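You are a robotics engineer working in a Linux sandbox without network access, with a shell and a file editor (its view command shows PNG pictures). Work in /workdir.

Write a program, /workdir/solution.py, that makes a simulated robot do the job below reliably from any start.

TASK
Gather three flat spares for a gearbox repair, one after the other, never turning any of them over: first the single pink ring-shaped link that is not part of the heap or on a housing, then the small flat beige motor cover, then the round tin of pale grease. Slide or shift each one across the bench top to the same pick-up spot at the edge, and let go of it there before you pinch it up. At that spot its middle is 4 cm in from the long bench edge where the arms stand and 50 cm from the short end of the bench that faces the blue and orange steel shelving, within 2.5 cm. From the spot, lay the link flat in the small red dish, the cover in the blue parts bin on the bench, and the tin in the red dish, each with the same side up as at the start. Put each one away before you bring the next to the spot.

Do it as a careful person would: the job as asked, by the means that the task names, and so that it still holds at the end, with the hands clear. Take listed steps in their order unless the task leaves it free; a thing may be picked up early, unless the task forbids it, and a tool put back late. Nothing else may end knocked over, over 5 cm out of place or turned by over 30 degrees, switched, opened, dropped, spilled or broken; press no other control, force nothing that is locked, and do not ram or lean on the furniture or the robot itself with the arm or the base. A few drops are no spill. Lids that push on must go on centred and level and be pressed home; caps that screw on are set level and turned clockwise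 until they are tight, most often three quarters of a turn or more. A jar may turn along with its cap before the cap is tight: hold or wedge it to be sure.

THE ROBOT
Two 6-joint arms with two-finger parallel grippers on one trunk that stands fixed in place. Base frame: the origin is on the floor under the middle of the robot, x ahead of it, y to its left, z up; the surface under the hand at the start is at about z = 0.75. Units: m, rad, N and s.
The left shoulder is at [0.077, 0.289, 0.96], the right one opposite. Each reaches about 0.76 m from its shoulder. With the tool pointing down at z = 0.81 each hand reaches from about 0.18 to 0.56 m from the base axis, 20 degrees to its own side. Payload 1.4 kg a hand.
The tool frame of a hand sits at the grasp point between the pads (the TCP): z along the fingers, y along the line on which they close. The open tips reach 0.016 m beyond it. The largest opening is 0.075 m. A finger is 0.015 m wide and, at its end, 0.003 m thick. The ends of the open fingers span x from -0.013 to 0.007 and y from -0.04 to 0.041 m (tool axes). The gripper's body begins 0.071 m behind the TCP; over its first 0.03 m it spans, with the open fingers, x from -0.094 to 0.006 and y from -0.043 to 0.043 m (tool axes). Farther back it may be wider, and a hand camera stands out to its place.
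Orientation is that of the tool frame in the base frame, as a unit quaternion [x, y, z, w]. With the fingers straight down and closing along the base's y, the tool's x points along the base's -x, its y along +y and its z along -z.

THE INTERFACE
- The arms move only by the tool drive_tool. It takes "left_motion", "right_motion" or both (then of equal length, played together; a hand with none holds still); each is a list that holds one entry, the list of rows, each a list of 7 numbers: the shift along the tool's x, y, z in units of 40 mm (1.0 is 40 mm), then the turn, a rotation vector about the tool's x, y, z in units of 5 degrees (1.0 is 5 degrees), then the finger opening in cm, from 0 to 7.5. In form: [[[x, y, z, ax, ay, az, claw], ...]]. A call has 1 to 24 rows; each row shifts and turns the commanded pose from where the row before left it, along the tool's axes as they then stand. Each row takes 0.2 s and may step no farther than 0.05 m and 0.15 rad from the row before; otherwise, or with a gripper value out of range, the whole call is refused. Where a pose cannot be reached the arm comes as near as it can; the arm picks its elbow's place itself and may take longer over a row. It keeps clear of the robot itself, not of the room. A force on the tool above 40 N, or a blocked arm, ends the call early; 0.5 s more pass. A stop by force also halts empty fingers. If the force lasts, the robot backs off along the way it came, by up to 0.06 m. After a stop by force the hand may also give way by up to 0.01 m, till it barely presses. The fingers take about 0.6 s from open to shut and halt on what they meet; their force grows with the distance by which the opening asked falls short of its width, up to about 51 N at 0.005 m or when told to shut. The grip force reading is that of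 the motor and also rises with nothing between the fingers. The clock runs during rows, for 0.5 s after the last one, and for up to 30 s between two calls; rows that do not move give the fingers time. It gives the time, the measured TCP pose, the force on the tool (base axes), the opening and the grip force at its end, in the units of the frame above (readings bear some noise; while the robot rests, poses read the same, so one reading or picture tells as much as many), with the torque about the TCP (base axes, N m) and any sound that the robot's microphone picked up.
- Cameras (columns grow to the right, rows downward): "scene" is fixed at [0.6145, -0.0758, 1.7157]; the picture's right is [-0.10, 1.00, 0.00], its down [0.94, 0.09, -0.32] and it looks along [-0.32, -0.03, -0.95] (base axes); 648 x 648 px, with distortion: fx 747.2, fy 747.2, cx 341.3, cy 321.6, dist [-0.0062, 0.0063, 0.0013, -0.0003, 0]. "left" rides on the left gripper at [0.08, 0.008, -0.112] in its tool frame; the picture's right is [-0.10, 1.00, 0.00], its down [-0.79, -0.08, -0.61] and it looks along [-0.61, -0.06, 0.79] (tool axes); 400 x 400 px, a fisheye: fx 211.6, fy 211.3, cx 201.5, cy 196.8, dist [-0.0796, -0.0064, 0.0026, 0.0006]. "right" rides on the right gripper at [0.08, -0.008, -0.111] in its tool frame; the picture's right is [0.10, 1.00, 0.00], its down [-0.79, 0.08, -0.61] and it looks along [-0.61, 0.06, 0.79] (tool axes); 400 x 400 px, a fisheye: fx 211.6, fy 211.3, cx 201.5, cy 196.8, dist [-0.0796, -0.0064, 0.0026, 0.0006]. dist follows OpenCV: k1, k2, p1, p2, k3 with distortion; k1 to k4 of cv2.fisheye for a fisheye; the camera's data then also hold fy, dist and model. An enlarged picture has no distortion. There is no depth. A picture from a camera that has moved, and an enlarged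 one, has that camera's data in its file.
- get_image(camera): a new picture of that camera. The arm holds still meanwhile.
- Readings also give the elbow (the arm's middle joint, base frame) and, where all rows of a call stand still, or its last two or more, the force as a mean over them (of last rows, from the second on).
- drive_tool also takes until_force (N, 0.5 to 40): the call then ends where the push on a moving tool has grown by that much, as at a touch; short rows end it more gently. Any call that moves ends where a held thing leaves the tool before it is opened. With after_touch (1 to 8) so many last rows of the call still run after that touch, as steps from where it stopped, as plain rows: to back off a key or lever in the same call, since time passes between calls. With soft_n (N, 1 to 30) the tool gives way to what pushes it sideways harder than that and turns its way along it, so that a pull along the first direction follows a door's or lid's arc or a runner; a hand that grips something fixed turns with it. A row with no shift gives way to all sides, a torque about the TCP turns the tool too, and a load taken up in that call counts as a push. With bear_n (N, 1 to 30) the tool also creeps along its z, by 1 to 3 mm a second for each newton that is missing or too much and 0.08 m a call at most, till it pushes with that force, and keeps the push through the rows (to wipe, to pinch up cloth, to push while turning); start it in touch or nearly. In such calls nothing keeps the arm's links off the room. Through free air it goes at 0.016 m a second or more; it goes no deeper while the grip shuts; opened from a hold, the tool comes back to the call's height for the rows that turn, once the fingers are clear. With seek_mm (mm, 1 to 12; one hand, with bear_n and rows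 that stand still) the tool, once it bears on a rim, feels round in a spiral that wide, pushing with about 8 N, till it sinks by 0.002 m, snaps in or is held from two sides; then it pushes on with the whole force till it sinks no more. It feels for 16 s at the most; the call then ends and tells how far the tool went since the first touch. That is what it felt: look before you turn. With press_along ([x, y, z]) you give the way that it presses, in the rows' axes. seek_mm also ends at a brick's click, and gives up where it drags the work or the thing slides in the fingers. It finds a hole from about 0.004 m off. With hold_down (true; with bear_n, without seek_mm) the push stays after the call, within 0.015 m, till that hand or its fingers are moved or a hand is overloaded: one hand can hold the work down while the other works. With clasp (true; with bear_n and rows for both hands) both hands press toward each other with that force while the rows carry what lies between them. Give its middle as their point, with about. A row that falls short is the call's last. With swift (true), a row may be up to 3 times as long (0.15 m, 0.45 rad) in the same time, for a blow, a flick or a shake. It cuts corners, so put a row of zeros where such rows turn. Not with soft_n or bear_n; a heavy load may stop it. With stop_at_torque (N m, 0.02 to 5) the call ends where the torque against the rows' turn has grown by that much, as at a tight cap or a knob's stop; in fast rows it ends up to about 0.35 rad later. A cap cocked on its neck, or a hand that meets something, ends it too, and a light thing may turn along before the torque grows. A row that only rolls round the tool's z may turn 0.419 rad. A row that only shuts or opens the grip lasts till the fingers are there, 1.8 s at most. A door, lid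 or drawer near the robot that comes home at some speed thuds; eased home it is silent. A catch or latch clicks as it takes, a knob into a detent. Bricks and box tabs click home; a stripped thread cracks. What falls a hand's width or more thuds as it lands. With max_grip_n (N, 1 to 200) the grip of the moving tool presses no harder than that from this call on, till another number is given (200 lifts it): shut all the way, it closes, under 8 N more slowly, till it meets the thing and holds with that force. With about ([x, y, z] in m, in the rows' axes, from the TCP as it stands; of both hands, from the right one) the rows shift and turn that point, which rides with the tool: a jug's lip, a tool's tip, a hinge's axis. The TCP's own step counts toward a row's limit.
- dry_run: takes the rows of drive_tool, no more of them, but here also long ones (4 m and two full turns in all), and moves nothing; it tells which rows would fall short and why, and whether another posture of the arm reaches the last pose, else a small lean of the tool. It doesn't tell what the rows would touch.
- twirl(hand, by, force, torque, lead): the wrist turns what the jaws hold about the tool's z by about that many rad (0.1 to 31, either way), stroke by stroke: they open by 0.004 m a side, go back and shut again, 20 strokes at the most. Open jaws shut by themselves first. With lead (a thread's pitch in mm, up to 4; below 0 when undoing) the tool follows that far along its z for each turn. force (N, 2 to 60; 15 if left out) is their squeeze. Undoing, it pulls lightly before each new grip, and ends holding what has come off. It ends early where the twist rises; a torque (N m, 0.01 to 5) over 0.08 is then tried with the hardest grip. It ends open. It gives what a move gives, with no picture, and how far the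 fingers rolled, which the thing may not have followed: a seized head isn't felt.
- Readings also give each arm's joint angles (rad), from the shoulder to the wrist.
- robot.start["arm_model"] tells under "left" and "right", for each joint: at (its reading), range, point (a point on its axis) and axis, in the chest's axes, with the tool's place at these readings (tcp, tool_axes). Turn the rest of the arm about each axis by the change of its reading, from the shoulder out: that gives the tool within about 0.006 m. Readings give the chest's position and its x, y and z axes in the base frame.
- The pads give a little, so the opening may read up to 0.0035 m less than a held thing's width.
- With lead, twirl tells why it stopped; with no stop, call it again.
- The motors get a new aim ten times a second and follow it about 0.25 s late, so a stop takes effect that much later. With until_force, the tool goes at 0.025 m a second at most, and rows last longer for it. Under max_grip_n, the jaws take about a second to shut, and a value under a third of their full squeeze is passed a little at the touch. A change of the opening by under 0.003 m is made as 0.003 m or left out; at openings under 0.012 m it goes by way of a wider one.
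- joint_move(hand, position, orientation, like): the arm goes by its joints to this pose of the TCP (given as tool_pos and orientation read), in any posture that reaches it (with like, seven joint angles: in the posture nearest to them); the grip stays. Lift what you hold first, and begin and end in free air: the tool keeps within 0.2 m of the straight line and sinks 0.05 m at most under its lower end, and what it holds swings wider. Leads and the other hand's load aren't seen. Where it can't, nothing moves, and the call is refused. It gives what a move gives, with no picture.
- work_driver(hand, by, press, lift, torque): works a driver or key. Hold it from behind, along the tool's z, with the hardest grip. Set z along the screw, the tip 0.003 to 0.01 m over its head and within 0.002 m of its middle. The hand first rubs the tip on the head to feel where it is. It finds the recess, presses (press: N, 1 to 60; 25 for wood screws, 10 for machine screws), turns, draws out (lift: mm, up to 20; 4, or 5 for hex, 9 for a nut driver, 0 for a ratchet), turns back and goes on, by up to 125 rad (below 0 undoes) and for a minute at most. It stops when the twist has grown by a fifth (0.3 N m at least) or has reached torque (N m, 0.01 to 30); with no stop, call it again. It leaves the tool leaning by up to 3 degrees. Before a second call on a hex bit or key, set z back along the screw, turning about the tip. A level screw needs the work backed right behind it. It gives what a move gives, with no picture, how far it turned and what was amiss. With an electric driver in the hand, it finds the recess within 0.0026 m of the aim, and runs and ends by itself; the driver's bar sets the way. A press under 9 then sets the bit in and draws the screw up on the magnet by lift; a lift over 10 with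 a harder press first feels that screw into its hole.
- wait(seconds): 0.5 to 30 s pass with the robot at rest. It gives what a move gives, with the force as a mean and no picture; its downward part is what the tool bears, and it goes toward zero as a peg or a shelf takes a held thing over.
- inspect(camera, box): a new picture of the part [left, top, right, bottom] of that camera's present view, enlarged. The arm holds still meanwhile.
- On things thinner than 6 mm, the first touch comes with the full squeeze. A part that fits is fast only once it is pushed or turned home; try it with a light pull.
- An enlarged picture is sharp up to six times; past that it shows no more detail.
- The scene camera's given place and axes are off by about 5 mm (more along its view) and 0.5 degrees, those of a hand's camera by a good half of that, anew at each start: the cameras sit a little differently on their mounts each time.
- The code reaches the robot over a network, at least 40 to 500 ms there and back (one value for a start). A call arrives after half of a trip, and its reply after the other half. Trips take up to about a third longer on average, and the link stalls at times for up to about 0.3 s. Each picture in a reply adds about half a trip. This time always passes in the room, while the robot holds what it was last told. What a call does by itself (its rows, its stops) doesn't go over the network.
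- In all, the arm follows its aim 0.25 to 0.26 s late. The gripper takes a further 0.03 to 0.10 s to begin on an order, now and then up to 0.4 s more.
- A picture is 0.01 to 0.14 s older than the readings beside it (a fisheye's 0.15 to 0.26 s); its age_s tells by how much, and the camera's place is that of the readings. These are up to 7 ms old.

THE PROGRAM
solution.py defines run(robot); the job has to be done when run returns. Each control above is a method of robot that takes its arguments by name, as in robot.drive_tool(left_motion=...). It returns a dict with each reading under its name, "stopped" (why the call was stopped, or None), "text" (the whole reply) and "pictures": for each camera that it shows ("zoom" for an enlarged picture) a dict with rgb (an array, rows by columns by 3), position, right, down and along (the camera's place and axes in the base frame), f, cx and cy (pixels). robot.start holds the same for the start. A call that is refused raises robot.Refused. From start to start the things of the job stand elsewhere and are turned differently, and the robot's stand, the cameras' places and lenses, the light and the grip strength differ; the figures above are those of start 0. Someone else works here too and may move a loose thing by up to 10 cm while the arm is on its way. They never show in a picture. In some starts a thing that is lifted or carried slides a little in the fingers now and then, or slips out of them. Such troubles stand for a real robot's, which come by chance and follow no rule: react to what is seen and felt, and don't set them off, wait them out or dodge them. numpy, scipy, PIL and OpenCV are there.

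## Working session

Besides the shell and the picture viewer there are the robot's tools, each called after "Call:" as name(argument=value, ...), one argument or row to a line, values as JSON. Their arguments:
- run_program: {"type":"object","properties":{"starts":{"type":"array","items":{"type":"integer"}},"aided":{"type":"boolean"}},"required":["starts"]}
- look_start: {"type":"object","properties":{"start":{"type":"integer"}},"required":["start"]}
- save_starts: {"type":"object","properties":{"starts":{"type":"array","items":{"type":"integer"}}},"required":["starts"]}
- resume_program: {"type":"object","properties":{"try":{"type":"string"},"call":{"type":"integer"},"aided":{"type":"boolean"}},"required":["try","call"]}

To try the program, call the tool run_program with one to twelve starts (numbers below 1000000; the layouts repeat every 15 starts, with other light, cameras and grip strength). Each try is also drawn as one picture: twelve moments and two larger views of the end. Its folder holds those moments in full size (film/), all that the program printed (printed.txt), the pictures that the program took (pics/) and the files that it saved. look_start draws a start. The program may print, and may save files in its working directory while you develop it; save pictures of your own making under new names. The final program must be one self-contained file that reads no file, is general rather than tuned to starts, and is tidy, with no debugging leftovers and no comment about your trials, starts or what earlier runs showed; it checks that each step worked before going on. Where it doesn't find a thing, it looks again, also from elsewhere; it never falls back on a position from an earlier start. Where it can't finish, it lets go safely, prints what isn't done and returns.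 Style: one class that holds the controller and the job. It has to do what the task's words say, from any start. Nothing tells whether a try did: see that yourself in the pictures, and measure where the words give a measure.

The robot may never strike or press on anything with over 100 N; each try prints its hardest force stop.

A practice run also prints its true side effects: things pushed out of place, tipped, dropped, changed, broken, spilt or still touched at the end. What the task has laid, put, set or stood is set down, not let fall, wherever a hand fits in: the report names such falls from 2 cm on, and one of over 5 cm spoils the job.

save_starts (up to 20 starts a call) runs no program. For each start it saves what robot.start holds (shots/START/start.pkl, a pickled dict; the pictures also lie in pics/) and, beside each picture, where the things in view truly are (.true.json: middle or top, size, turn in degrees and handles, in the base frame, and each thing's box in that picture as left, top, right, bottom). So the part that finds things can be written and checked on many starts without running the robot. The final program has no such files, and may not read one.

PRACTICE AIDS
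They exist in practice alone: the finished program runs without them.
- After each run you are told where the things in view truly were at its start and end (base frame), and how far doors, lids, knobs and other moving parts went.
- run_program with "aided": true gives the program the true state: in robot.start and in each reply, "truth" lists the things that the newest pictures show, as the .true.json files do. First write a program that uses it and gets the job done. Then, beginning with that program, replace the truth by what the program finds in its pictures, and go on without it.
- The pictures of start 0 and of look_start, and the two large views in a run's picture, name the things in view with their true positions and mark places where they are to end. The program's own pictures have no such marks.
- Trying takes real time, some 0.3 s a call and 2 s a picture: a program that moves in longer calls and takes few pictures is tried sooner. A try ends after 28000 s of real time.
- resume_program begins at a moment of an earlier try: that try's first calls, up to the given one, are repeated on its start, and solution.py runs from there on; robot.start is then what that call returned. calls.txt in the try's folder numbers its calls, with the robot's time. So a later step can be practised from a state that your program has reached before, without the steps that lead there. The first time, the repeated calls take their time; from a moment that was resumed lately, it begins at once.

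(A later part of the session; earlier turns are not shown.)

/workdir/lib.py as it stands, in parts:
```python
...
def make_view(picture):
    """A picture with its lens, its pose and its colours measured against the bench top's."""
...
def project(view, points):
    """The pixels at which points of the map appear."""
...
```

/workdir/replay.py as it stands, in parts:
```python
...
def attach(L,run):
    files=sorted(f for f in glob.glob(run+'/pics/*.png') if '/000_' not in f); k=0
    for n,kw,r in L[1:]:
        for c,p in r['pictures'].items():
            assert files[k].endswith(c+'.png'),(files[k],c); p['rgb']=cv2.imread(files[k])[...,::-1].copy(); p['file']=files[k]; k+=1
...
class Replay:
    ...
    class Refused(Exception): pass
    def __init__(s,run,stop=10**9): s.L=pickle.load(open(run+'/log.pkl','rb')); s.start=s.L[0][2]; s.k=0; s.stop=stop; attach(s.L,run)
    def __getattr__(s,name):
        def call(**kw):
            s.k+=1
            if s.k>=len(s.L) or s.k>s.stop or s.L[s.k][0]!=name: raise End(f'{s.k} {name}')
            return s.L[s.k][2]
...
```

```bash
cd /workdir && grep -n "" runs/010_start0/dev.txt | sed -n '26,260p' | cut -c1-230
```

```text
26:     fit [-3.2 -6.3 -4.3] [-0.1 -0.5  0.1] {'dish': (67, 0.3), 'bin': (77, 0.3), 'link': (12, 0.1), 'cover': (74, 0.5), 'tin': (73, 0.3)}
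27:   align left n=5 shift [-1.5 5.2 4.5] turn [-0.  -1.8 -0.1] (0.1s)
28:== calibrate right
29:    15 t17 l n12 [249.5 447.1 981.8 0 0] lag [-0.5 -2.9 -3.2] g74.9/0 F [-3 -2 -2]  
30:    16 t20 r n7 [292.2 -331.0 932.8 0 1] lag [2.2 -1.0 2.8] g74.9/0 F [0 0 1]  
31:    17 get_image right 
32:    18 inspect right [130, 97, 273, 240] 
33:    19 get_image right 
34:     fit [-2.9 7.4 4.7] [ 0.8 -3.  -1.9] {'dish': (77, 52.5), 'bin': (76, 0.2), 'link': (17, 0.2), 'cover': (79, 0.1), 'tin': (68, 0.1)}
35:     fit [-3.0 7.3 4.5] [ 0.8 -3.  -1.9] {'bin': (76, 0.2), 'link': (17, 0.2), 'cover': (79, 0.1), 'tin': (68, 0.1)}
36:   align right n=4 shift [-3.0 7.3 4.5] turn [ 0.8 -3.  -1.9] (0.2s)
37:    20 t22 r n7 [312.1 -180.6 908.4 17 -0] lag [2.1 -0.6 -1.6] g74.9/0 F [-3 -2 -1]  
38:    21 get_image right 
39:     fit [2.1 3.0 -1.9] [1.  1.3 0.2] {'dish': (55, 0.5), 'bin': (64, 0.1), 'link': (23, 0.1), 'cover': (80, 0.2), 'tin': (66, 0.1)}
40:   align right n=5 shift [-0.9 10.4 2.6] turn [ 1.8 -1.7 -1.7] (0.1s)
41:     corner 0  edge 61 [-0.8 -0.1 1.5]
42:     corner 0  edge 50 [-1.3 -0.9 -0.3]
43:     corner 0  edge 60 [-0.7 -0.1 0.2]
44:     corner 29 [-299.2 -298.4 -109.7] edge 47 [-0.5 -0.1 0.7]
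45:     corner 13 [nan nan nan] edge 73 [-0.6 0.6 1.4]
46:    22 t26 r n8 [291.3 -327.4 928.3 -0 -0] lag [1.3 2.6 -1.7] g74.9/0 F [2 0 0]  
47:    23 get_image right 
48:     fit [-0.8 -2.3 0.4] [-0.9 -1.4 -0.1] {'dish': (67, 0.5), 'bin': (71, 0.2), 'link': (19, 0.2), 'cover': (78, 0.1), 'tin': (69, 0.1)}
49:   align right n=5 shift [-1.7 8.1 3.0] turn [ 0.9 -3.1 -1.7] (0.1s)
50:     corner 0  edge 61 [-0.8 -0.1 1.5]
51:     corner 0  edge 50 [-1.3 -0.9 -0.3]
52:     corner 0  edge 60 [-0.8 -0.2 0.2]
53:     corner 29 [-299.2 -298.4 -109.7] edge 47 [-0.6 -0.1 0.6]
54:     corner 13 [nan nan nan] edge 73 [-0.6 0.5 1.3]
55:     corner 29 [-297.9 -297.2 -114.3] edge 46 [0.0 0.2 0.5]
56:   prepare spot [298.4 -98.5 750.0] edge [256.8 261.7] mounts [3.2 -0.9 -1.0] [1.9 0.8 0.6] spot err [-2.1 -4.4] (3.4s)
57:== withdraw
58:    24 t28 r n7 [250.6 -450.0 984.4 -0 0] lag [0.6 -0.0 -0.6] g74.9/0 F [-2  2 -2]  
59:== locate link dish
60:    25 get_image scene 
61:   survey dish[484.8 17.3 750.0 -107 1] d[0.8 4.3] bin[553.6 -249.0 750.0 2 1] d[-1.4 3.0] link[417.5 -72.3 750.0 95 1] d[1.5 5.7] cover[290.5 -6.9 750.0 27 1] d[-0.5 6.1] tin[350.5 71.0 750.0 40 1] d[0.5 6.0] (0.4s)
62:== slide_to_spot link dish
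63:   plan_slide right [417.1 -68.4 750.0 95 0] cost 4.4 path [357.6 -81.5 750.0 95 0] [298.1 -94.6 750.0 95 0] (2.2s)
64:    26 t36 r n19 [419.1 -69.2 791.1 95 0] lag [2.0 -0.8 6.1] g27.8/0 F [0 0 1]  
65:    27 get_image scene 
66:   survey dish[484.8 17.3 750.0 -107 1] d[0.8 4.3] bin[553.6 -249.0 750.0 2 1] d[-1.4 3.0] link?[417.5 -72.3 750.0 95 1] d[1.5 5.7] cover?[290.5 -6.9 750.0 27 1] d[-0.5 6.1] tin[350.5 71.0 750.0 40 1] d[0.5 6.0] (0.4s)
67:    28 get_image right 
68:     fit [-0.1 -0.3 -3.0] [ 1.5  1.3 -0.3] {'dish': (76, 0.1), 'bin': (70, 0.3), 'link': (31, 0.6), 'cover': (72, 0.2), 'edge': (14, 0.1)}
69:   align right n=5 shift [-1.8 7.8 -0.0] turn [ 2.4 -1.8 -2.1] (0.2s)
70:   note link True [417.5 -71.9 750.0 95 1] d[1.5 6.1] cands 0.88/0.88 (0.1s)
71:   hover_over right [417.1 -67.9 750.0 95 0] cost 4.4 (2.9s)
72:== pinch link
73:    29 t38 r n2 [418.3 -68.0 776.6 95 1] lag [3.1 -0.9 6.7] g27.8/0 F [-3 -1  2]  
74:    30 t39 r n2 [417.2 -67.4 763.0 95 1] lag [3.2 -0.3 5.8] g27.8/0 F [-3 -2  3]  
75:    31 t40 r n1 [416.6 -67.7 754.2 95 1] lag [2.7 -0.1 5.0] g27.8/0 F [-2 -2  2]  
76:    32 t41 r n1 [417.1 -67.8 751.8 95 1] lag [3.2 -0.2 5.6] g27.8/0 F [-2 -2  2]  
77:    33 t42 r n1 [417.2 -67.9 751.8 95 1] lag [3.3 -0.3 8.6] g27.8/0 F [-1  0  3]  
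78:    34 get_image right 
79:   note link True [417.4 -72.8 750.0 96 1] d[1.4 5.2] cands 0.87/0.87 (0.2s)
80:    35 t44 r n2 [418.5 -67.5 751.6 95 1] lag [4.6 0.1 8.4] g15.1/13 F [0 1 3]   |link [416.0 -78.0 752.0] y78 t0
81:    36 t45 r n1 [418.3 -67.1 751.5 95 1] lag [4.4 0.5 11.3] g15.1/13 F [-1 -1  4]  
82:    37 t46 r n1 [418.3 -67.2 751.3 95 0] lag [4.4 0.3 14.1] g15.1/14 F [0 0 6]  
83:    38 t49 r n11 [332.4 -76.8 751.7 96 2] lag [34.3 17.8 14.4] g14.0/14 F [5 2 5]   |link [331.0 -86.0 753.0] y60 t5
84:    39 t50 r n3 [320.9 -83.8 751.5 96 4] lag [38.8 26.8 14.3] g14.0/14 F [4 3 6]   |link [319.0 -92.0 753.0] y60 t6
85:    40 t51 r n1 [320.8 -83.9 751.5 96 4] lag [38.7 26.7 14.3] g14.0/14 F [4 3 8]  
86:    41 t52 r n1 [320.8 -83.9 751.5 96 4] lag [38.7 26.7 14.3] g14.0/14 F [5 3 7]  
87:    42 t53 r n1 [320.8 -83.9 751.5 96 4] lag [38.7 26.7 14.3] g14.0/15 F [4 3 7]  
88:    43 t54 r n1 [320.7 -83.9 751.5 96 4] lag [38.6 26.7 14.3] g14.0/14 F [4 3 8]  
89:  !! slide_to_spot the right hand is held up
90:== withdraw
91:    44 t55 r n1 [320.6 -83.7 751.4 96 4] lag [38.5 26.9 17.2] g14.0/14 F [4 2 9]  
92:    45 t56 r n1 [320.7 -83.7 751.2 96 4] lag [38.6 26.9 20.0] g14.0/14 F [ 3  2 12]  
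93:== release right
94:    46 t56 r n1 [320.8 -83.9 751.4 96 4] lag [38.7 26.7 15.2] g14.0/14 F [3 2 8]  
95:    47 t58 r n2 [323.1 -83.7 752.2 96 4] lag [41.1 26.9 16.0] g22.6/0 F [3 3 7]   |link [319.0 -92.0 752.0] y59 t0
96:    48 t59 r n5 [282.0 -116.7 777.2 96 -1] lag [-0.1 -6.1 -4.0] g23.1/0 F [ 0  0 -3]   |link [310.0 -100.0 752.0] y58 t0
97:    49 t61 r n4 [281.7 -116.1 850.6 96 -1] lag [-0.4 -5.6 -4.4] g23.1/0 F [ 2  0 -2]  
98:    50 t64 r n15 [249.2 -448.6 985.1 0 0] lag [-0.8 1.4 0.1] g74.9/0 F [-2  2 -2]  
99:== locate link dish
100:    51 get_image scene 
101:    52 inspect scene [303, 294, 393, 384] 
102:   note link True [311.1 -94.9 750.0 74 1] d[1.1 5.1] cands 0.92/0.92 (0.2s)
103:   survey dish[484.8 17.3 750.0 -107 1] d[0.8 4.3] bin[553.6 -249.0 750.0 2 1] d[-1.4 3.0] link[311.1 -94.9 750.0 74 1] d[1.1 5.1] cover[290.5 -6.9 750.0 27 1] d[-0.5 6.1] tin[350.5 71.0 750.0 40 1] d[0.5 6.0] (0.8s)
104:== slide_to_spot link dish
105:   plan_slide right [312.2 -91.0 750.0 74 0] cost 4.1 path [305.9 -92.9 750.0 74 0] [299.6 -94.7 750.0 74 0] (2.1s)
106:    53 t72 r n17 [315.7 -89.6 789.4 74 0] lag [3.4 1.5 4.4] g26.8/0 F [ 1 -1  1]  
107:    54 get_image scene 
108:   survey dish[484.8 17.3 750.0 -107 1] d[0.8 4.3] bin[553.6 -249.0 750.0 2 1] d[-1.4 3.0] link?[311.1 -94.9 750.0 74 1] d[1.1 5.1] cover?[290.5 -6.9 750.0 27 1] d[-0.5 6.1] tin[350.5 71.0 750.0 40 1] d[0.5 6.0] (0.3s)
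109:    55 get_image right 
110:     fit [-1.7 2.1 -0.2] [0.  0.2 0.1] {'dish': (72, 0.1), 'bin': (57, 0.2), 'link': (31, 0.7), 'cover': (51, 0.5), 'tin': (61, 0.1), 'edge': (13, 0.3)}
111:   align right n=6 shift [-3.5 9.9 -0.2] turn [ 2.4 -1.6 -2. ] (0.2s)
112:   note link True [311.2 -95.6 750.0 73 1] d[1.2 4.4] cands 0.86/0.86 (0.3s)
113:   hover_over right [312.4 -91.8 750.0 74 0] cost 4.1 (2.9s)
114:== pinch link
115:    56 t74 r n2 [311.8 -90.9 776.4 74 0] lag [2.8 2.3 4.8] g26.8/0 F [2 1 2]  
116:    57 t76 r n2 [311.4 -91.1 764.6 74 0] lag [1.9 3.0 5.4] g26.8/0 F [0 0 2]  
117:    58 t76 r n1 [312.0 -93.1 754.8 74 0] lag [1.5 1.6 5.2] g26.8/0 F [1 0 1]  
118:    59 t77 r n1 [312.6 -92.9 751.5 74 0] lag [2.0 1.9 4.9] g26.8/0 F [-1  1  4]  
119:    60 t78 r n1 [312.4 -92.6 751.5 74 0] lag [1.8 2.2 7.9] g26.8/0 F [-1 -1  5]  
120:    61 t79 r n1 [312.7 -92.9 751.4 74 0] lag [2.1 1.9 10.8] g26.8/0 F [-2  0  6]  
121:    62 get_image right 
122:   note link True [311.5 -97.7 750.0 74 1] d[1.5 2.3] cands 0.92/0.92 (0.2s)
123:    63 t81 r n2 [314.0 -92.7 751.4 74 0] lag [3.5 2.1 10.8] g15.1/13 F [-1  1  7]   |link [311.0 -100.0 752.0] y56 t0
124:    64 t82 r n1 [313.9 -92.5 751.3 74 0] lag [3.4 2.3 13.7] g15.1/12 F [-2  0  8]   |link [310.0 -100.0 752.0] y56 t0
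125:    65 t83 r n1 [313.8 -92.5 751.2 74 0] lag [3.3 2.3 16.6] g15.1/12 F [-2 -1 10]  
126:    66 t84 r n2 [312.6 -91.4 751.4 74 1] lag [13.0 3.3 16.8] g14.8/12 F [ 3  2 11]   |link [310.0 -101.0 752.0] y55 t1
127:    67 t85 r n2 [311.7 -91.4 751.6 74 2] lag [25.2 6.6 17.0] g14.8/11 F [5 1 9]   |link [310.0 -101.0 752.0] y55 t4
128:    68 t86 r n1 [311.6 -91.8 751.7 74 3] lag [28.0 9.5 17.1] g14.8/11 F [ 5  2 10]  
129:    69 t87 r n1 [311.6 -92.1 751.5 74 3] lag [28.0 12.2 16.9] g14.6/10 F [ 3  3 10]  
130:    70 t88 r n1 [311.8 -92.6 751.5 74 3] lag [28.2 14.3 16.9] g14.6/11 F [ 3  2 11]  
131:    71 t89 r n1 [312.4 -93.6 751.6 74 4] lag [28.8 15.5 16.9] g14.6/11 F [ 2  3 11]   |link [310.0 -101.0 753.0] y54 t5
132:  !! slide_to_spot the right hand is held up
133:== withdraw
134:    72 t89 r n1 [312.5 -93.3 751.4 74 4] lag [28.9 15.8 19.7] g14.6/10 F [ 4  3 12]  
135:    73 t90 r n1 [312.6 -93.3 751.3 74 4] lag [29.0 15.8 22.6] g14.6/10 F [ 1  1 14]  
136:== release right
137:    74 t91 r n1 [311.8 -93.0 751.6 74 4] lag [28.2 16.1 17.9] g14.3/10 F [3 3 9]   |link [309.0 -101.0 753.0] y50 t5
138:    75 t92 r n2 [315.0 -93.7 751.9 74 4] lag [31.4 15.4 18.3] g23.1/0 F [ 2  2 11]   |link [309.0 -101.0 752.0] y50 t0
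139:    76 t94 r n5 [282.4 -113.8 773.3 74 -1] lag [-1.1 -4.8 -5.4] g23.4/0 F [ 2  0 -2]   |link [298.0 -101.0 752.0] y42 t0
140:    77 t95 r n4 [283.1 -112.5 849.8 74 -1] lag [-0.5 -3.4 -5.2] g23.4/0 F [ 0 -1 -2]  
141:    78 t99 r n15 [249.4 -450.3 985.3 -0 0] lag [-0.6 -0.3 0.3] g74.6/0 F [-2  2 -2]  
142:== locate link dish
143:    79 get_image scene 
144:    80 inspect scene [303, 286, 393, 375] 
145:   note link True [299.0 -95.9 750.0 58 1] d[1.0 5.1] cands 0.93/0.93 (0.1s)
146:   survey dish[484.8 17.3 750.0 -107 1] d[0.8 4.3] bin[553.6 -249.0 750.0 2 1] d[-1.4 3.0] link[299.0 -95.9 750.0 58 1] d[1.0 5.1] cover[290.5 -6.9 750.0 27 1] d[-0.5 6.1] tin[350.5 71.0 750.0 40 1] d[0.5 6.0] (0.6s)
147:== slide_to_spot link dish
148:   plan_slide right [301.1 -92.5 750.0 58 0] cost 4.1 path [300.8 -93.8 750.0 58 0] [300.5 -95.1 750.0 58 0] (2.1s)
149:    81 t107 r n17 [302.5 -92.2 793.5 58 0] lag [1.4 0.3 8.5] g27.3/0 F [0 1 2]  
150:    82 get_image scene 
151:   survey dish[484.8 17.3 750.0 -107 1] d[0.8 4.3] bin[553.6 -249.0 750.0 2 1] d[-1.4 3.0] link?[299.0 -95.9 750.0 58 1] d[1.0 5.1] cover?[290.5 -6.9 750.0 27 1] d[-0.5 6.1] tin[350.5 71.0 750.0 40 1] d[0.5 6.0] (0.3s)
152:    83 get_image right 
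153:     fit [-0.4 1.5 0.7] [0.  0.2 0.2] {'dish': (55, 0.2), 'bin': (64, 0.2), 'link': (31, 0.7), 'cover': (53, 0.1), 'edge': (46, 0.1)}
154:   align right n=5 shift [-3.9 11.4 0.5] turn [ 2.5 -1.4 -1.7] (0.2s)
155:   note link True [299.1 -95.9 750.0 57 1] d[1.1 5.1] cands 0.89/0.89 (0.2s)
156:   hover_over right [301.2 -92.6 750.0 58 0] cost 4.1 (2.8s)
157:== pinch link
158:    84 t109 r n2 [301.9 -91.6 774.4 58 0] lag [2.1 1.3 6.9] g27.3/0 F [1 1 2]  
159:    85 t110 r n2 [301.7 -92.0 763.1 58 0] lag [2.5 1.9 6.0] g27.3/0 F [0 0 2]  
160:    86 t111 r n1 [301.4 -93.7 754.7 58 0] lag [2.6 0.8 5.7] g27.3/0 F [-2 -2  3]  
161:    87 t112 r n1 [301.5 -93.3 752.1 58 0] lag [2.7 1.2 6.1] g27.3/0 F [-2  0  3]  
162:    88 t112 r n1 [301.3 -93.0 752.0 58 0] lag [2.5 1.5 9.0] g27.3/0 F [ 0 -1  5]  
163:    89 t113 r n1 [301.3 -93.0 751.9 58 0] lag [2.5 1.5 11.9] g27.3/0 F [-1 -1  7]  
164:    90 get_image right 
165:   note link True [298.4 -96.2 750.0 59 1] d[0.4 4.8] cands 0.91/0.91 (0.1s)
166:    91 t116 r n2 [302.0 -93.2 751.9 58 0] lag [3.2 1.3 11.9] g15.1/10 F [1 1 6]  
167:    92 t117 r n1 [302.1 -93.3 751.8 58 0] lag [3.3 1.2 14.8] g15.1/11 F [1 2 9]  
168:    93 t118 r n1 [302.0 -93.1 751.7 58 0] lag [3.2 1.4 17.7] g15.1/11 F [-1  0 10]  
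169:    94 t119 r n2 [302.1 -93.3 751.7 58 0] lag [1.5 1.9 17.7] g15.1/11 F [-1  1 10]  
170:== release right
171:    95 t120 r n1 [302.2 -93.3 752.0 58 0] lag [1.6 1.9 13.0] g15.1/11 F [0 3 7]  
172:    96 t121 r n2 [304.6 -94.6 751.9 58 0] lag [4.0 0.6 12.9] g28.1/0 F [0 0 7]  
173:    97 t122 r n5 [298.7 -98.6 780.8 58 -1] lag [-1.9 -3.5 -3.2] g28.1/0 F [ 2  2 -3]  
174:== withdraw
175:    98 t124 r n4 [298.7 -99.0 852.1 58 -1] lag [-1.9 -3.9 -2.9] g28.1/0 F [-1 -1 -2]  
176:    99 t128 r n15 [249.1 -451.7 984.9 -0 0] lag [-0.9 -1.7 -0.1] g74.6/0 F [-3  2 -1]  
177:== locate link dish
178:    100 get_image scene 
179:    101 inspect scene [303, 286, 393, 375] 
180:   note link True [299.2 -96.2 750.0 55 1] d[1.2 4.8] cands 0.93/0.93 (0.1s)
181:   survey dish[484.8 17.3 750.0 -107 1] d[0.8 4.3] bin[553.6 -249.0 750.0 2 1] d[-1.4 3.0] link[299.2 -96.2 750.0 55 1] d[1.2 4.8] cover[290.5 -6.9 750.0 27 1] d[-0.5 6.1] tin[350.5 71.0 750.0 40 1] d[0.5 6.0] (0.6s)
182:== put_away link dish
183:    102 t135 l n23 [304.3 -94.7 793.9 -124 17] lag [2.8 -1.8 7.3] g27.8/0 F [1 0 2]  
184:    103 get_image scene 
185:   survey dish[484.8 17.3 750.0 -107 1] d[0.8 4.3] bin[553.6 -249.0 750.0 2 1] d[-1.4 3.0] link?[299.2 -96.2 750.0 55 1] d[1.2 4.8] cover[290.5 -6.9 750.0 27 1] d[-0.5 6.1] tin[350.5 71.0 750.0 40 1] d[0.5 6.0] (0.3s)
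186:    104 get_image left 
187:     fit [-1.7 -1.6 -2.7] [-0.7  1.7 -0.4] {'bin': (73, 0.3), 'link': (29, 0.9), 'cover': (74, 0.3), 'edge': (23, 10.1)}
188:     fit [-2.2 -2.0 -3.9] [ 0.1  0.4 -0.2] {'bin': (73, 0.2), 'link': (29, 0.7), 'cover': (74, 0.3)}
189:   align left n=3 shift [-3.7 3.2 0.6] turn [ 0.1 -1.4 -0.4] (0.3s)
190:   note link True [299.9 -95.4 750.0 56 1] d[1.9 5.6] cands 0.87/0.87 (0.1s)
191:   hover_over left [302.1 -92.1 751.6 -125 17] cost 4.0 (1.7s)
192:== pinch link
193:    105 t137 l n2 [300.8 -92.2 776.6 -125 17] lag [1.5 -2.0 6.3] g27.8/0 F [ 2 -4  0]  
194:    106 t138 l n2 [301.0 -92.6 766.8 -125 17] lag [0.4 -2.4 7.5] g27.8/0 F [0 0 3]  
195:    107 t139 l n2 [301.6 -92.4 756.3 -125 17] lag [-0.1 -2.7 7.3] g27.8/0 F [-1  1  1]  
196:    108 t140 l n1 [301.8 -93.2 753.4 -125 17] lag [0.2 -3.6 7.4] g27.8/0 F [0 0 2]  
197:    109 t141 l n1 [301.8 -93.5 753.1 -125 17] lag [0.2 -3.9 10.1] g27.8/1 F [0 1 4]  
198:    110 t142 l n1 [301.9 -93.4 752.9 -125 17] lag [0.3 -3.8 12.9] g28.1/0 F [-1  2  5]  
199:    111 get_image left 
200:   note link False  cands 0.71/0.71 (0.1s)
201:    112 t144 l n2 [302.1 -95.0 752.9 -124 17] lag [0.5 -5.4 12.9] g14.0/13 F [-1  2  5]   |link [298.0 -102.0 752.0] y28 t1
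202:== carry link
203:    113 t150 l n24 [481.5 36.1 797.3 -2 17] lag [-1.2 -3.1 2.7] g14.0/14 F [-6  5  0]   |link [489.0 27.0 798.0] y150 t2
204:    114 t151 l n2 [481.6 36.2 797.4 -2 17] lag [-1.1 -3.0 2.8] g14.0/14 F [-6  3 -1]   |link [489.0 28.0 798.0] y150 t2
205:    115 get_image scene 
206:   survey dish?[484.8 17.3 750.0 -107 1] d[0.8 4.3] bin[553.6 -249.0 750.0 2 1] d[-1.4 3.0] link?[485.6 36.1 750.0 178 1] d[-3.4 8.1] cover[290.5 -6.9 750.0 27 1] d[-0.5 6.1] tin?[350.5 71.0 750.0 40 1] d[0.5 6.0] (0.2s)
207:    116 get_image left 
208:     fit [1.6 -1.0 2.9] [-0.5  0.2 -0.1] {'dish': (75, 0.3), 'bin': (71, 0.2), 'tin': (71, 0.1), 'edge': (11, 81.1)}
209:     fit [1.6 -1.0 2.9] [-0.5  0.1 -0.1] {'dish': (75, 0.3), 'bin': (71, 0.3), 'tin': (71, 0.1)}
210:   align left n=3 shift [-2.1 2.2 3.5] turn [-0.4 -1.3 -0.5] (0.2s)
211:    117 t152 l n2 [484.4 37.3 786.9 -2 18] lag [0.5 -5.0 8.0] g14.0/13 F [0 0 2]   |link [490.0 30.0 784.0] y150 t1
212:    118 t153 l n1 [482.6 39.3 780.1 -2 17] lag [0.4 -4.8 6.6] g14.0/13 F [ 2 -1  1]   |link [488.0 32.0 777.0] y150 t1
213:    119 t154 l n2 [483.1 39.9 770.3 -2 18] lag [0.7 -4.2 7.2] g14.0/13 F [-1  0  2]   |link [488.0 32.0 768.0] y150 t1
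214:    120 t155 l n1 [482.3 40.4 760.0 -2 18] lag [0.2 -2.9 6.6] g14.0/13 F [-1  0  2]   |link [488.0 33.0 758.0] y150 t1
215:    121 t156 l n1 [482.5 39.9 758.7 -2 18] lag [0.4 -3.5 8.3] g14.0/13 F [ 2 -2  1]   |link [488.0 33.0 756.0] y150 t1
216:    122 t157 l n1 [483.3 39.4 758.3 -2 18] lag [1.2 -4.0 10.9] g14.0/13 F [-4  2  3]   |link [489.0 32.0 756.0] y150 t1
217:== release left
218:    123 t158 l n1 [483.6 39.7 758.7 -2 18] lag [1.5 -3.7 6.3] g14.0/14 F [-2  0  1]  
219:    124 t159 l n2 [483.6 39.5 758.7 -2 18] lag [1.5 -3.9 6.3] g22.9/0 F [-2  2  2]   |link [489.0 33.0 756.0] y150 t0 |dish [484.0 15.0 762.0] y74 t0
220:    125 t161 l n5 [476.8 45.3 787.4 -2 16] lag [-5.3 2.0 -10.0] g22.9/0 F [ 4 -4 -3]   |link [486.0 36.0 756.0] y152 t0 |dish [481.0 18.0 762.0] y75 t0
221:    126 t162 l n1 [478.2 42.6 801.2 -2 16] lag [-4.5 3.4 -8.8] g22.9/0 F [-4  2 -2]  
222:    127 get_image left 
223:     fit [0.7 -0.3 4.0] [0.6 0.7 0.1] {'dish': (77, 0.9), 'bin': (74, 0.3), 'tin': (67, 0.2), 'edge': (11, 76.5)}
224:     fit [0.7 -0.2 4.0] [0.6 0.7 0.1] {'dish': (77, 1.0), 'bin': (74, 0.3), 'tin': (67, 0.2)}
225:   align left n=3 shift [-1.4 2.0 7.5] turn [ 0.2 -0.6 -0.4] (0.2s)
226:   note link False  cands  (0.0s)
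227:== withdraw
228:    128 t163 l n3 [479.1 42.7 845.1 -2 15] lag [-4.3 3.7 -9.9] g22.9/0 F [-6  4 -2]  
229:    129 t168 l n19 [250.3 447.1 986.8 0 0] lag [0.3 -2.9 1.8] g74.6/0 F [-3 -1 -2]  
230:== locate link dish
231:    130 get_image scene 
232:    131 inspect scene [343, 390, 511, 558] 
233:   note dish True [481.7 22.5 750.0 -105 1] d[0.7 4.5] cands 0.98/0.98 (0.1s)
234:   survey dish[481.7 22.5 750.0 -105 1] d[0.7 4.5] bin[553.6 -249.0 750.0 2 1] d[-1.4 3.0] link?[487.3 39.3 756.7 178 1] d[1.3 3.3] cover[290.5 -6.9 750.0 27 1] d[-0.5 6.1] tin[350.5 71.0 750.0 40 1] d[0.5 6.0] (0.5s)
235:    132 get_image scene 
236:   survey dish[481.7 22.5 750.0 -105 1] d[0.7 4.5] bin[553.6 -249.0 750.0 2 1] d[-1.4 3.0] link?[487.3 39.3 756.7 178 1] d[1.3 3.3] cover[290.5 -6.9 750.0 27 1] d[-0.5 6.1] tin[350.5 71.0 750.0 40 1] d[0.5 6.0] (0.4s)
237:    133 t171 r n7 [293.5 -331.1 933.5 0 1] lag [3.5 -1.1 3.5] g74.6/0 F [1 0 1]  
238:    134 get_image right 
239:     fit [1.0 -3.9 1.9] [-1.4 -1.9 -0.1] {'dish': (65, 0.5), 'bin': (75, 0.2), 'cover': (77, 0.2), 'tin': (66, 0.2), 'edge': (47, 0.1)}
240:   align right n=5 shift [-2.9 7.4 2.4] turn [ 1.  -3.3 -1.8] (0.1s)
241:   note link False  cands  (0.0s)
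242:    135 t174 r n8 [308.4 -183.4 912.6 18 -0] lag [-1.6 -3.4 2.6] g74.6/0 F [-3 -1 -1]  
243:    136 get_image right 
244:     fit [0.6 3.2 -0.2] [0.8 1.3 0. ] {'dish': (73, 0.5), 'bin': (64, 0.2), 'cover': (77, 0.1), 'tin': (64, 0.1), 'edge': (72, 0.2)}
245:   align right n=5 shift [-2.3 10.6 2.2] turn [ 1.9 -2.  -1.8] (0.1s)
246:   note link False  cands  (0.0s)
247:    137 t177 r n8 [380.2 -21.6 912.0 23 12] lag [0.2 -1.6 2.0] g74.6/0 F [-4 -3 -1]  
248:    138 get_image right 
249:     fit [-1.8 -0.1 0.6] [0.5 0.5 0.3] {'dish': (78, 0.2), 'bin': (76, 0.2), 'cover': (74, 0.1), 'tin': (74, 0.1), 'edge': (45, 0.2)}
250:   align right n=5 shift [-4.1 10.5 2.7] turn [ 2.3 -1.5 -1.5] (0.1s)
251:   note link False  cands  (0.0s)
252:    139 t181 r n18 [251.9 -448.3 985.5 -0 0] lag [1.9 1.7 0.5] g74.6/0 F [-1  1 -1]  
253:    140 t183 l n7 [289.9 328.4 932.5 0 0] lag [-0.1 -1.6 2.5] g74.6/0 F [0 0 1]  
254:    141 get_image left 
255:     fit [3.6 7.2 -1.4] [-0.1 -0.9  0.2] {'dish': (71, 0.5), 'bin': (71, 0.6), 'cover': (62, 0.2), 'tin': (62, 0.2), 'edge': (48, 0.1)}
256:   align left n=5 shift [2.2 9.2 6.1] turn [ 0.  -1.5 -0.2] (0.2s)
257:   note link False  cands  (0.0s)
258:    142 t186 l n8 [307.0 181.9 912.2 -17 -0] lag [-3.0 1.9 2.2] g74.6/0 F [-3  2  0]  
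259:    143 get_image left 
260:     fit [-2.8 -3.5 -2.0] [-0.3 -0.1  0. ] {'dish': (69, 0.4), 'bin': (68, 0.3), 'cover': (73, 0.3), 'tin': (71, 0.3), 'edge': (60, 0.2)}
```

```bash
cd /workdir && cat > pic.py <<'EOF'
"""pic.py RUN call[,call...] [size] : montage of the pictures taken at those calls -> view/a.png"""
import sys, pickle, cv2, numpy as np
from replay import attach
run=sys.argv[1]; L=pickle.load(open(run+'/log.pkl','rb')); attach(L,run); size=int(sys.argv[3]) if len(sys.argv)>3 else 600
ims=[]
for k in map(int,sys.argv[2].split(',')):
    p=list(L[k][2]['pictures'].values())[0]; im=cv2.resize(p['rgb'][...,::-1],(size,size),interpolation=cv2.INTER_CUBIC).copy()
    cv2.putText(im,str(k),(5,22),0,.7,(0,255,0),2); ims.append(im)
n=min(len(ims),1800//size if len(ims)!=4 else 2); ims+=[np.zeros_like(ims[0])]*(-len(ims)%n)
cv2.imwrite('view/a.png',np.vstack([np.hstack(ims[i:i+n]) for i in range(0,len(ims),n)]))
EOF
python pic.py runs/010_start0 28,34,111,116,127,131
```

```text
(no output)
```

View /workdir/view/a.png

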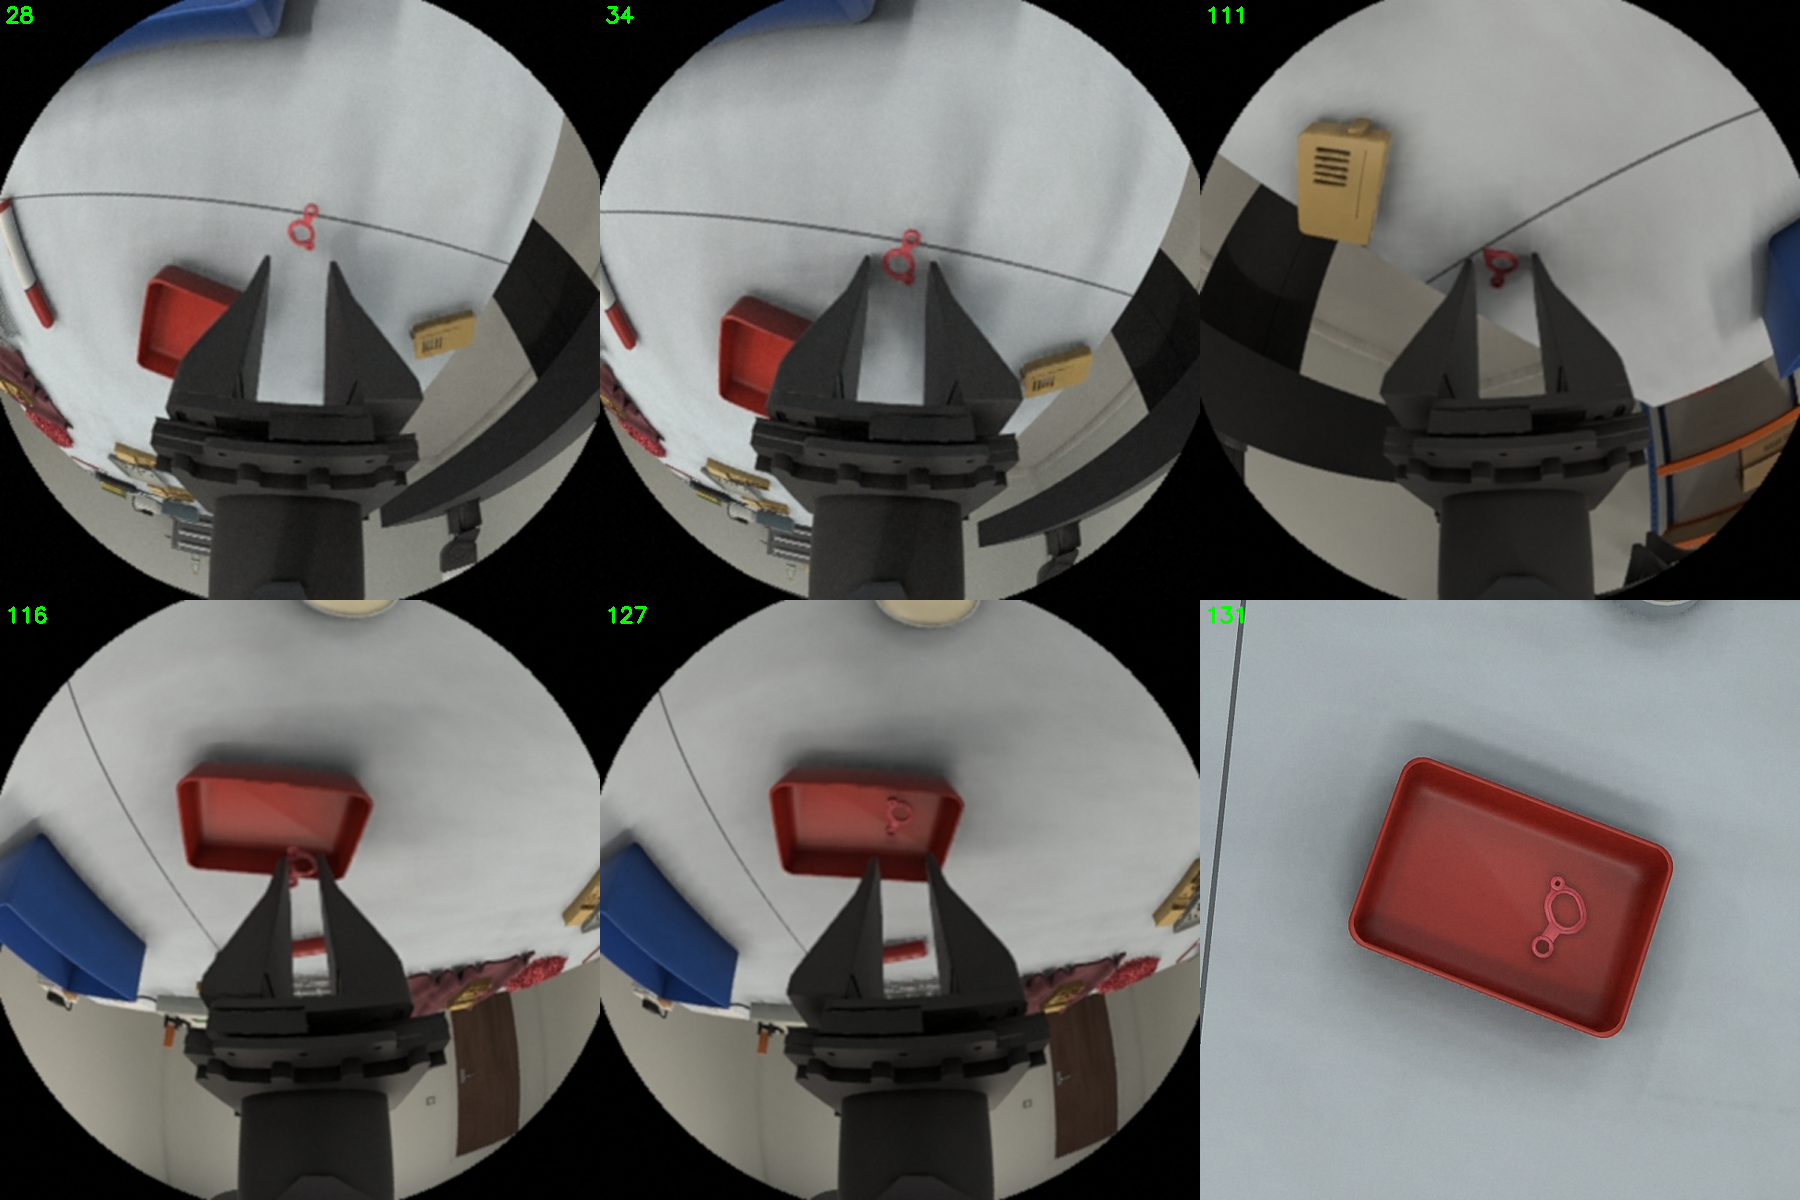

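```bash
cd /workdir && python - <<'EOF'
from replay import *
import numpy as np
import lib as S
L=pickle.load(open('runs/010_start0/log.pkl','rb')); attach(L,'runs/010_start0')
rows=[]
for k,box in ((131,(150,140,540,530)),(127,(105,80,250,225)),(130,None)):
    p=list(L[k][2]['pictures'].values())[0]; v=S.make_view(p)
    if box is None:
        c=S.project(v,np.array([.4817,.0225,.76]))[0].astype(int); box=(c[0]-52,c[1]-52,c[0]+52,c[1]+52)
    w=np.s_[box[1]:box[3],box[0]:box[2]]
    f=lambda im,lo,hi: cv2.resize(np.uint8(np.clip((im[w]-lo)/(hi-lo),0,1)*255),(400,400),interpolation=cv2.INTER_NEAREST)
    rows.append(np.hstack([f(v.blue,-.3,.3),f(v.red,0.6,1.4),f(v.light,0.3,1.2),f(v.white,0.1,.6)]))
cv2.imwrite('view/a.png',np.vstack(rows))
EOF
```

```text
(no output)
```

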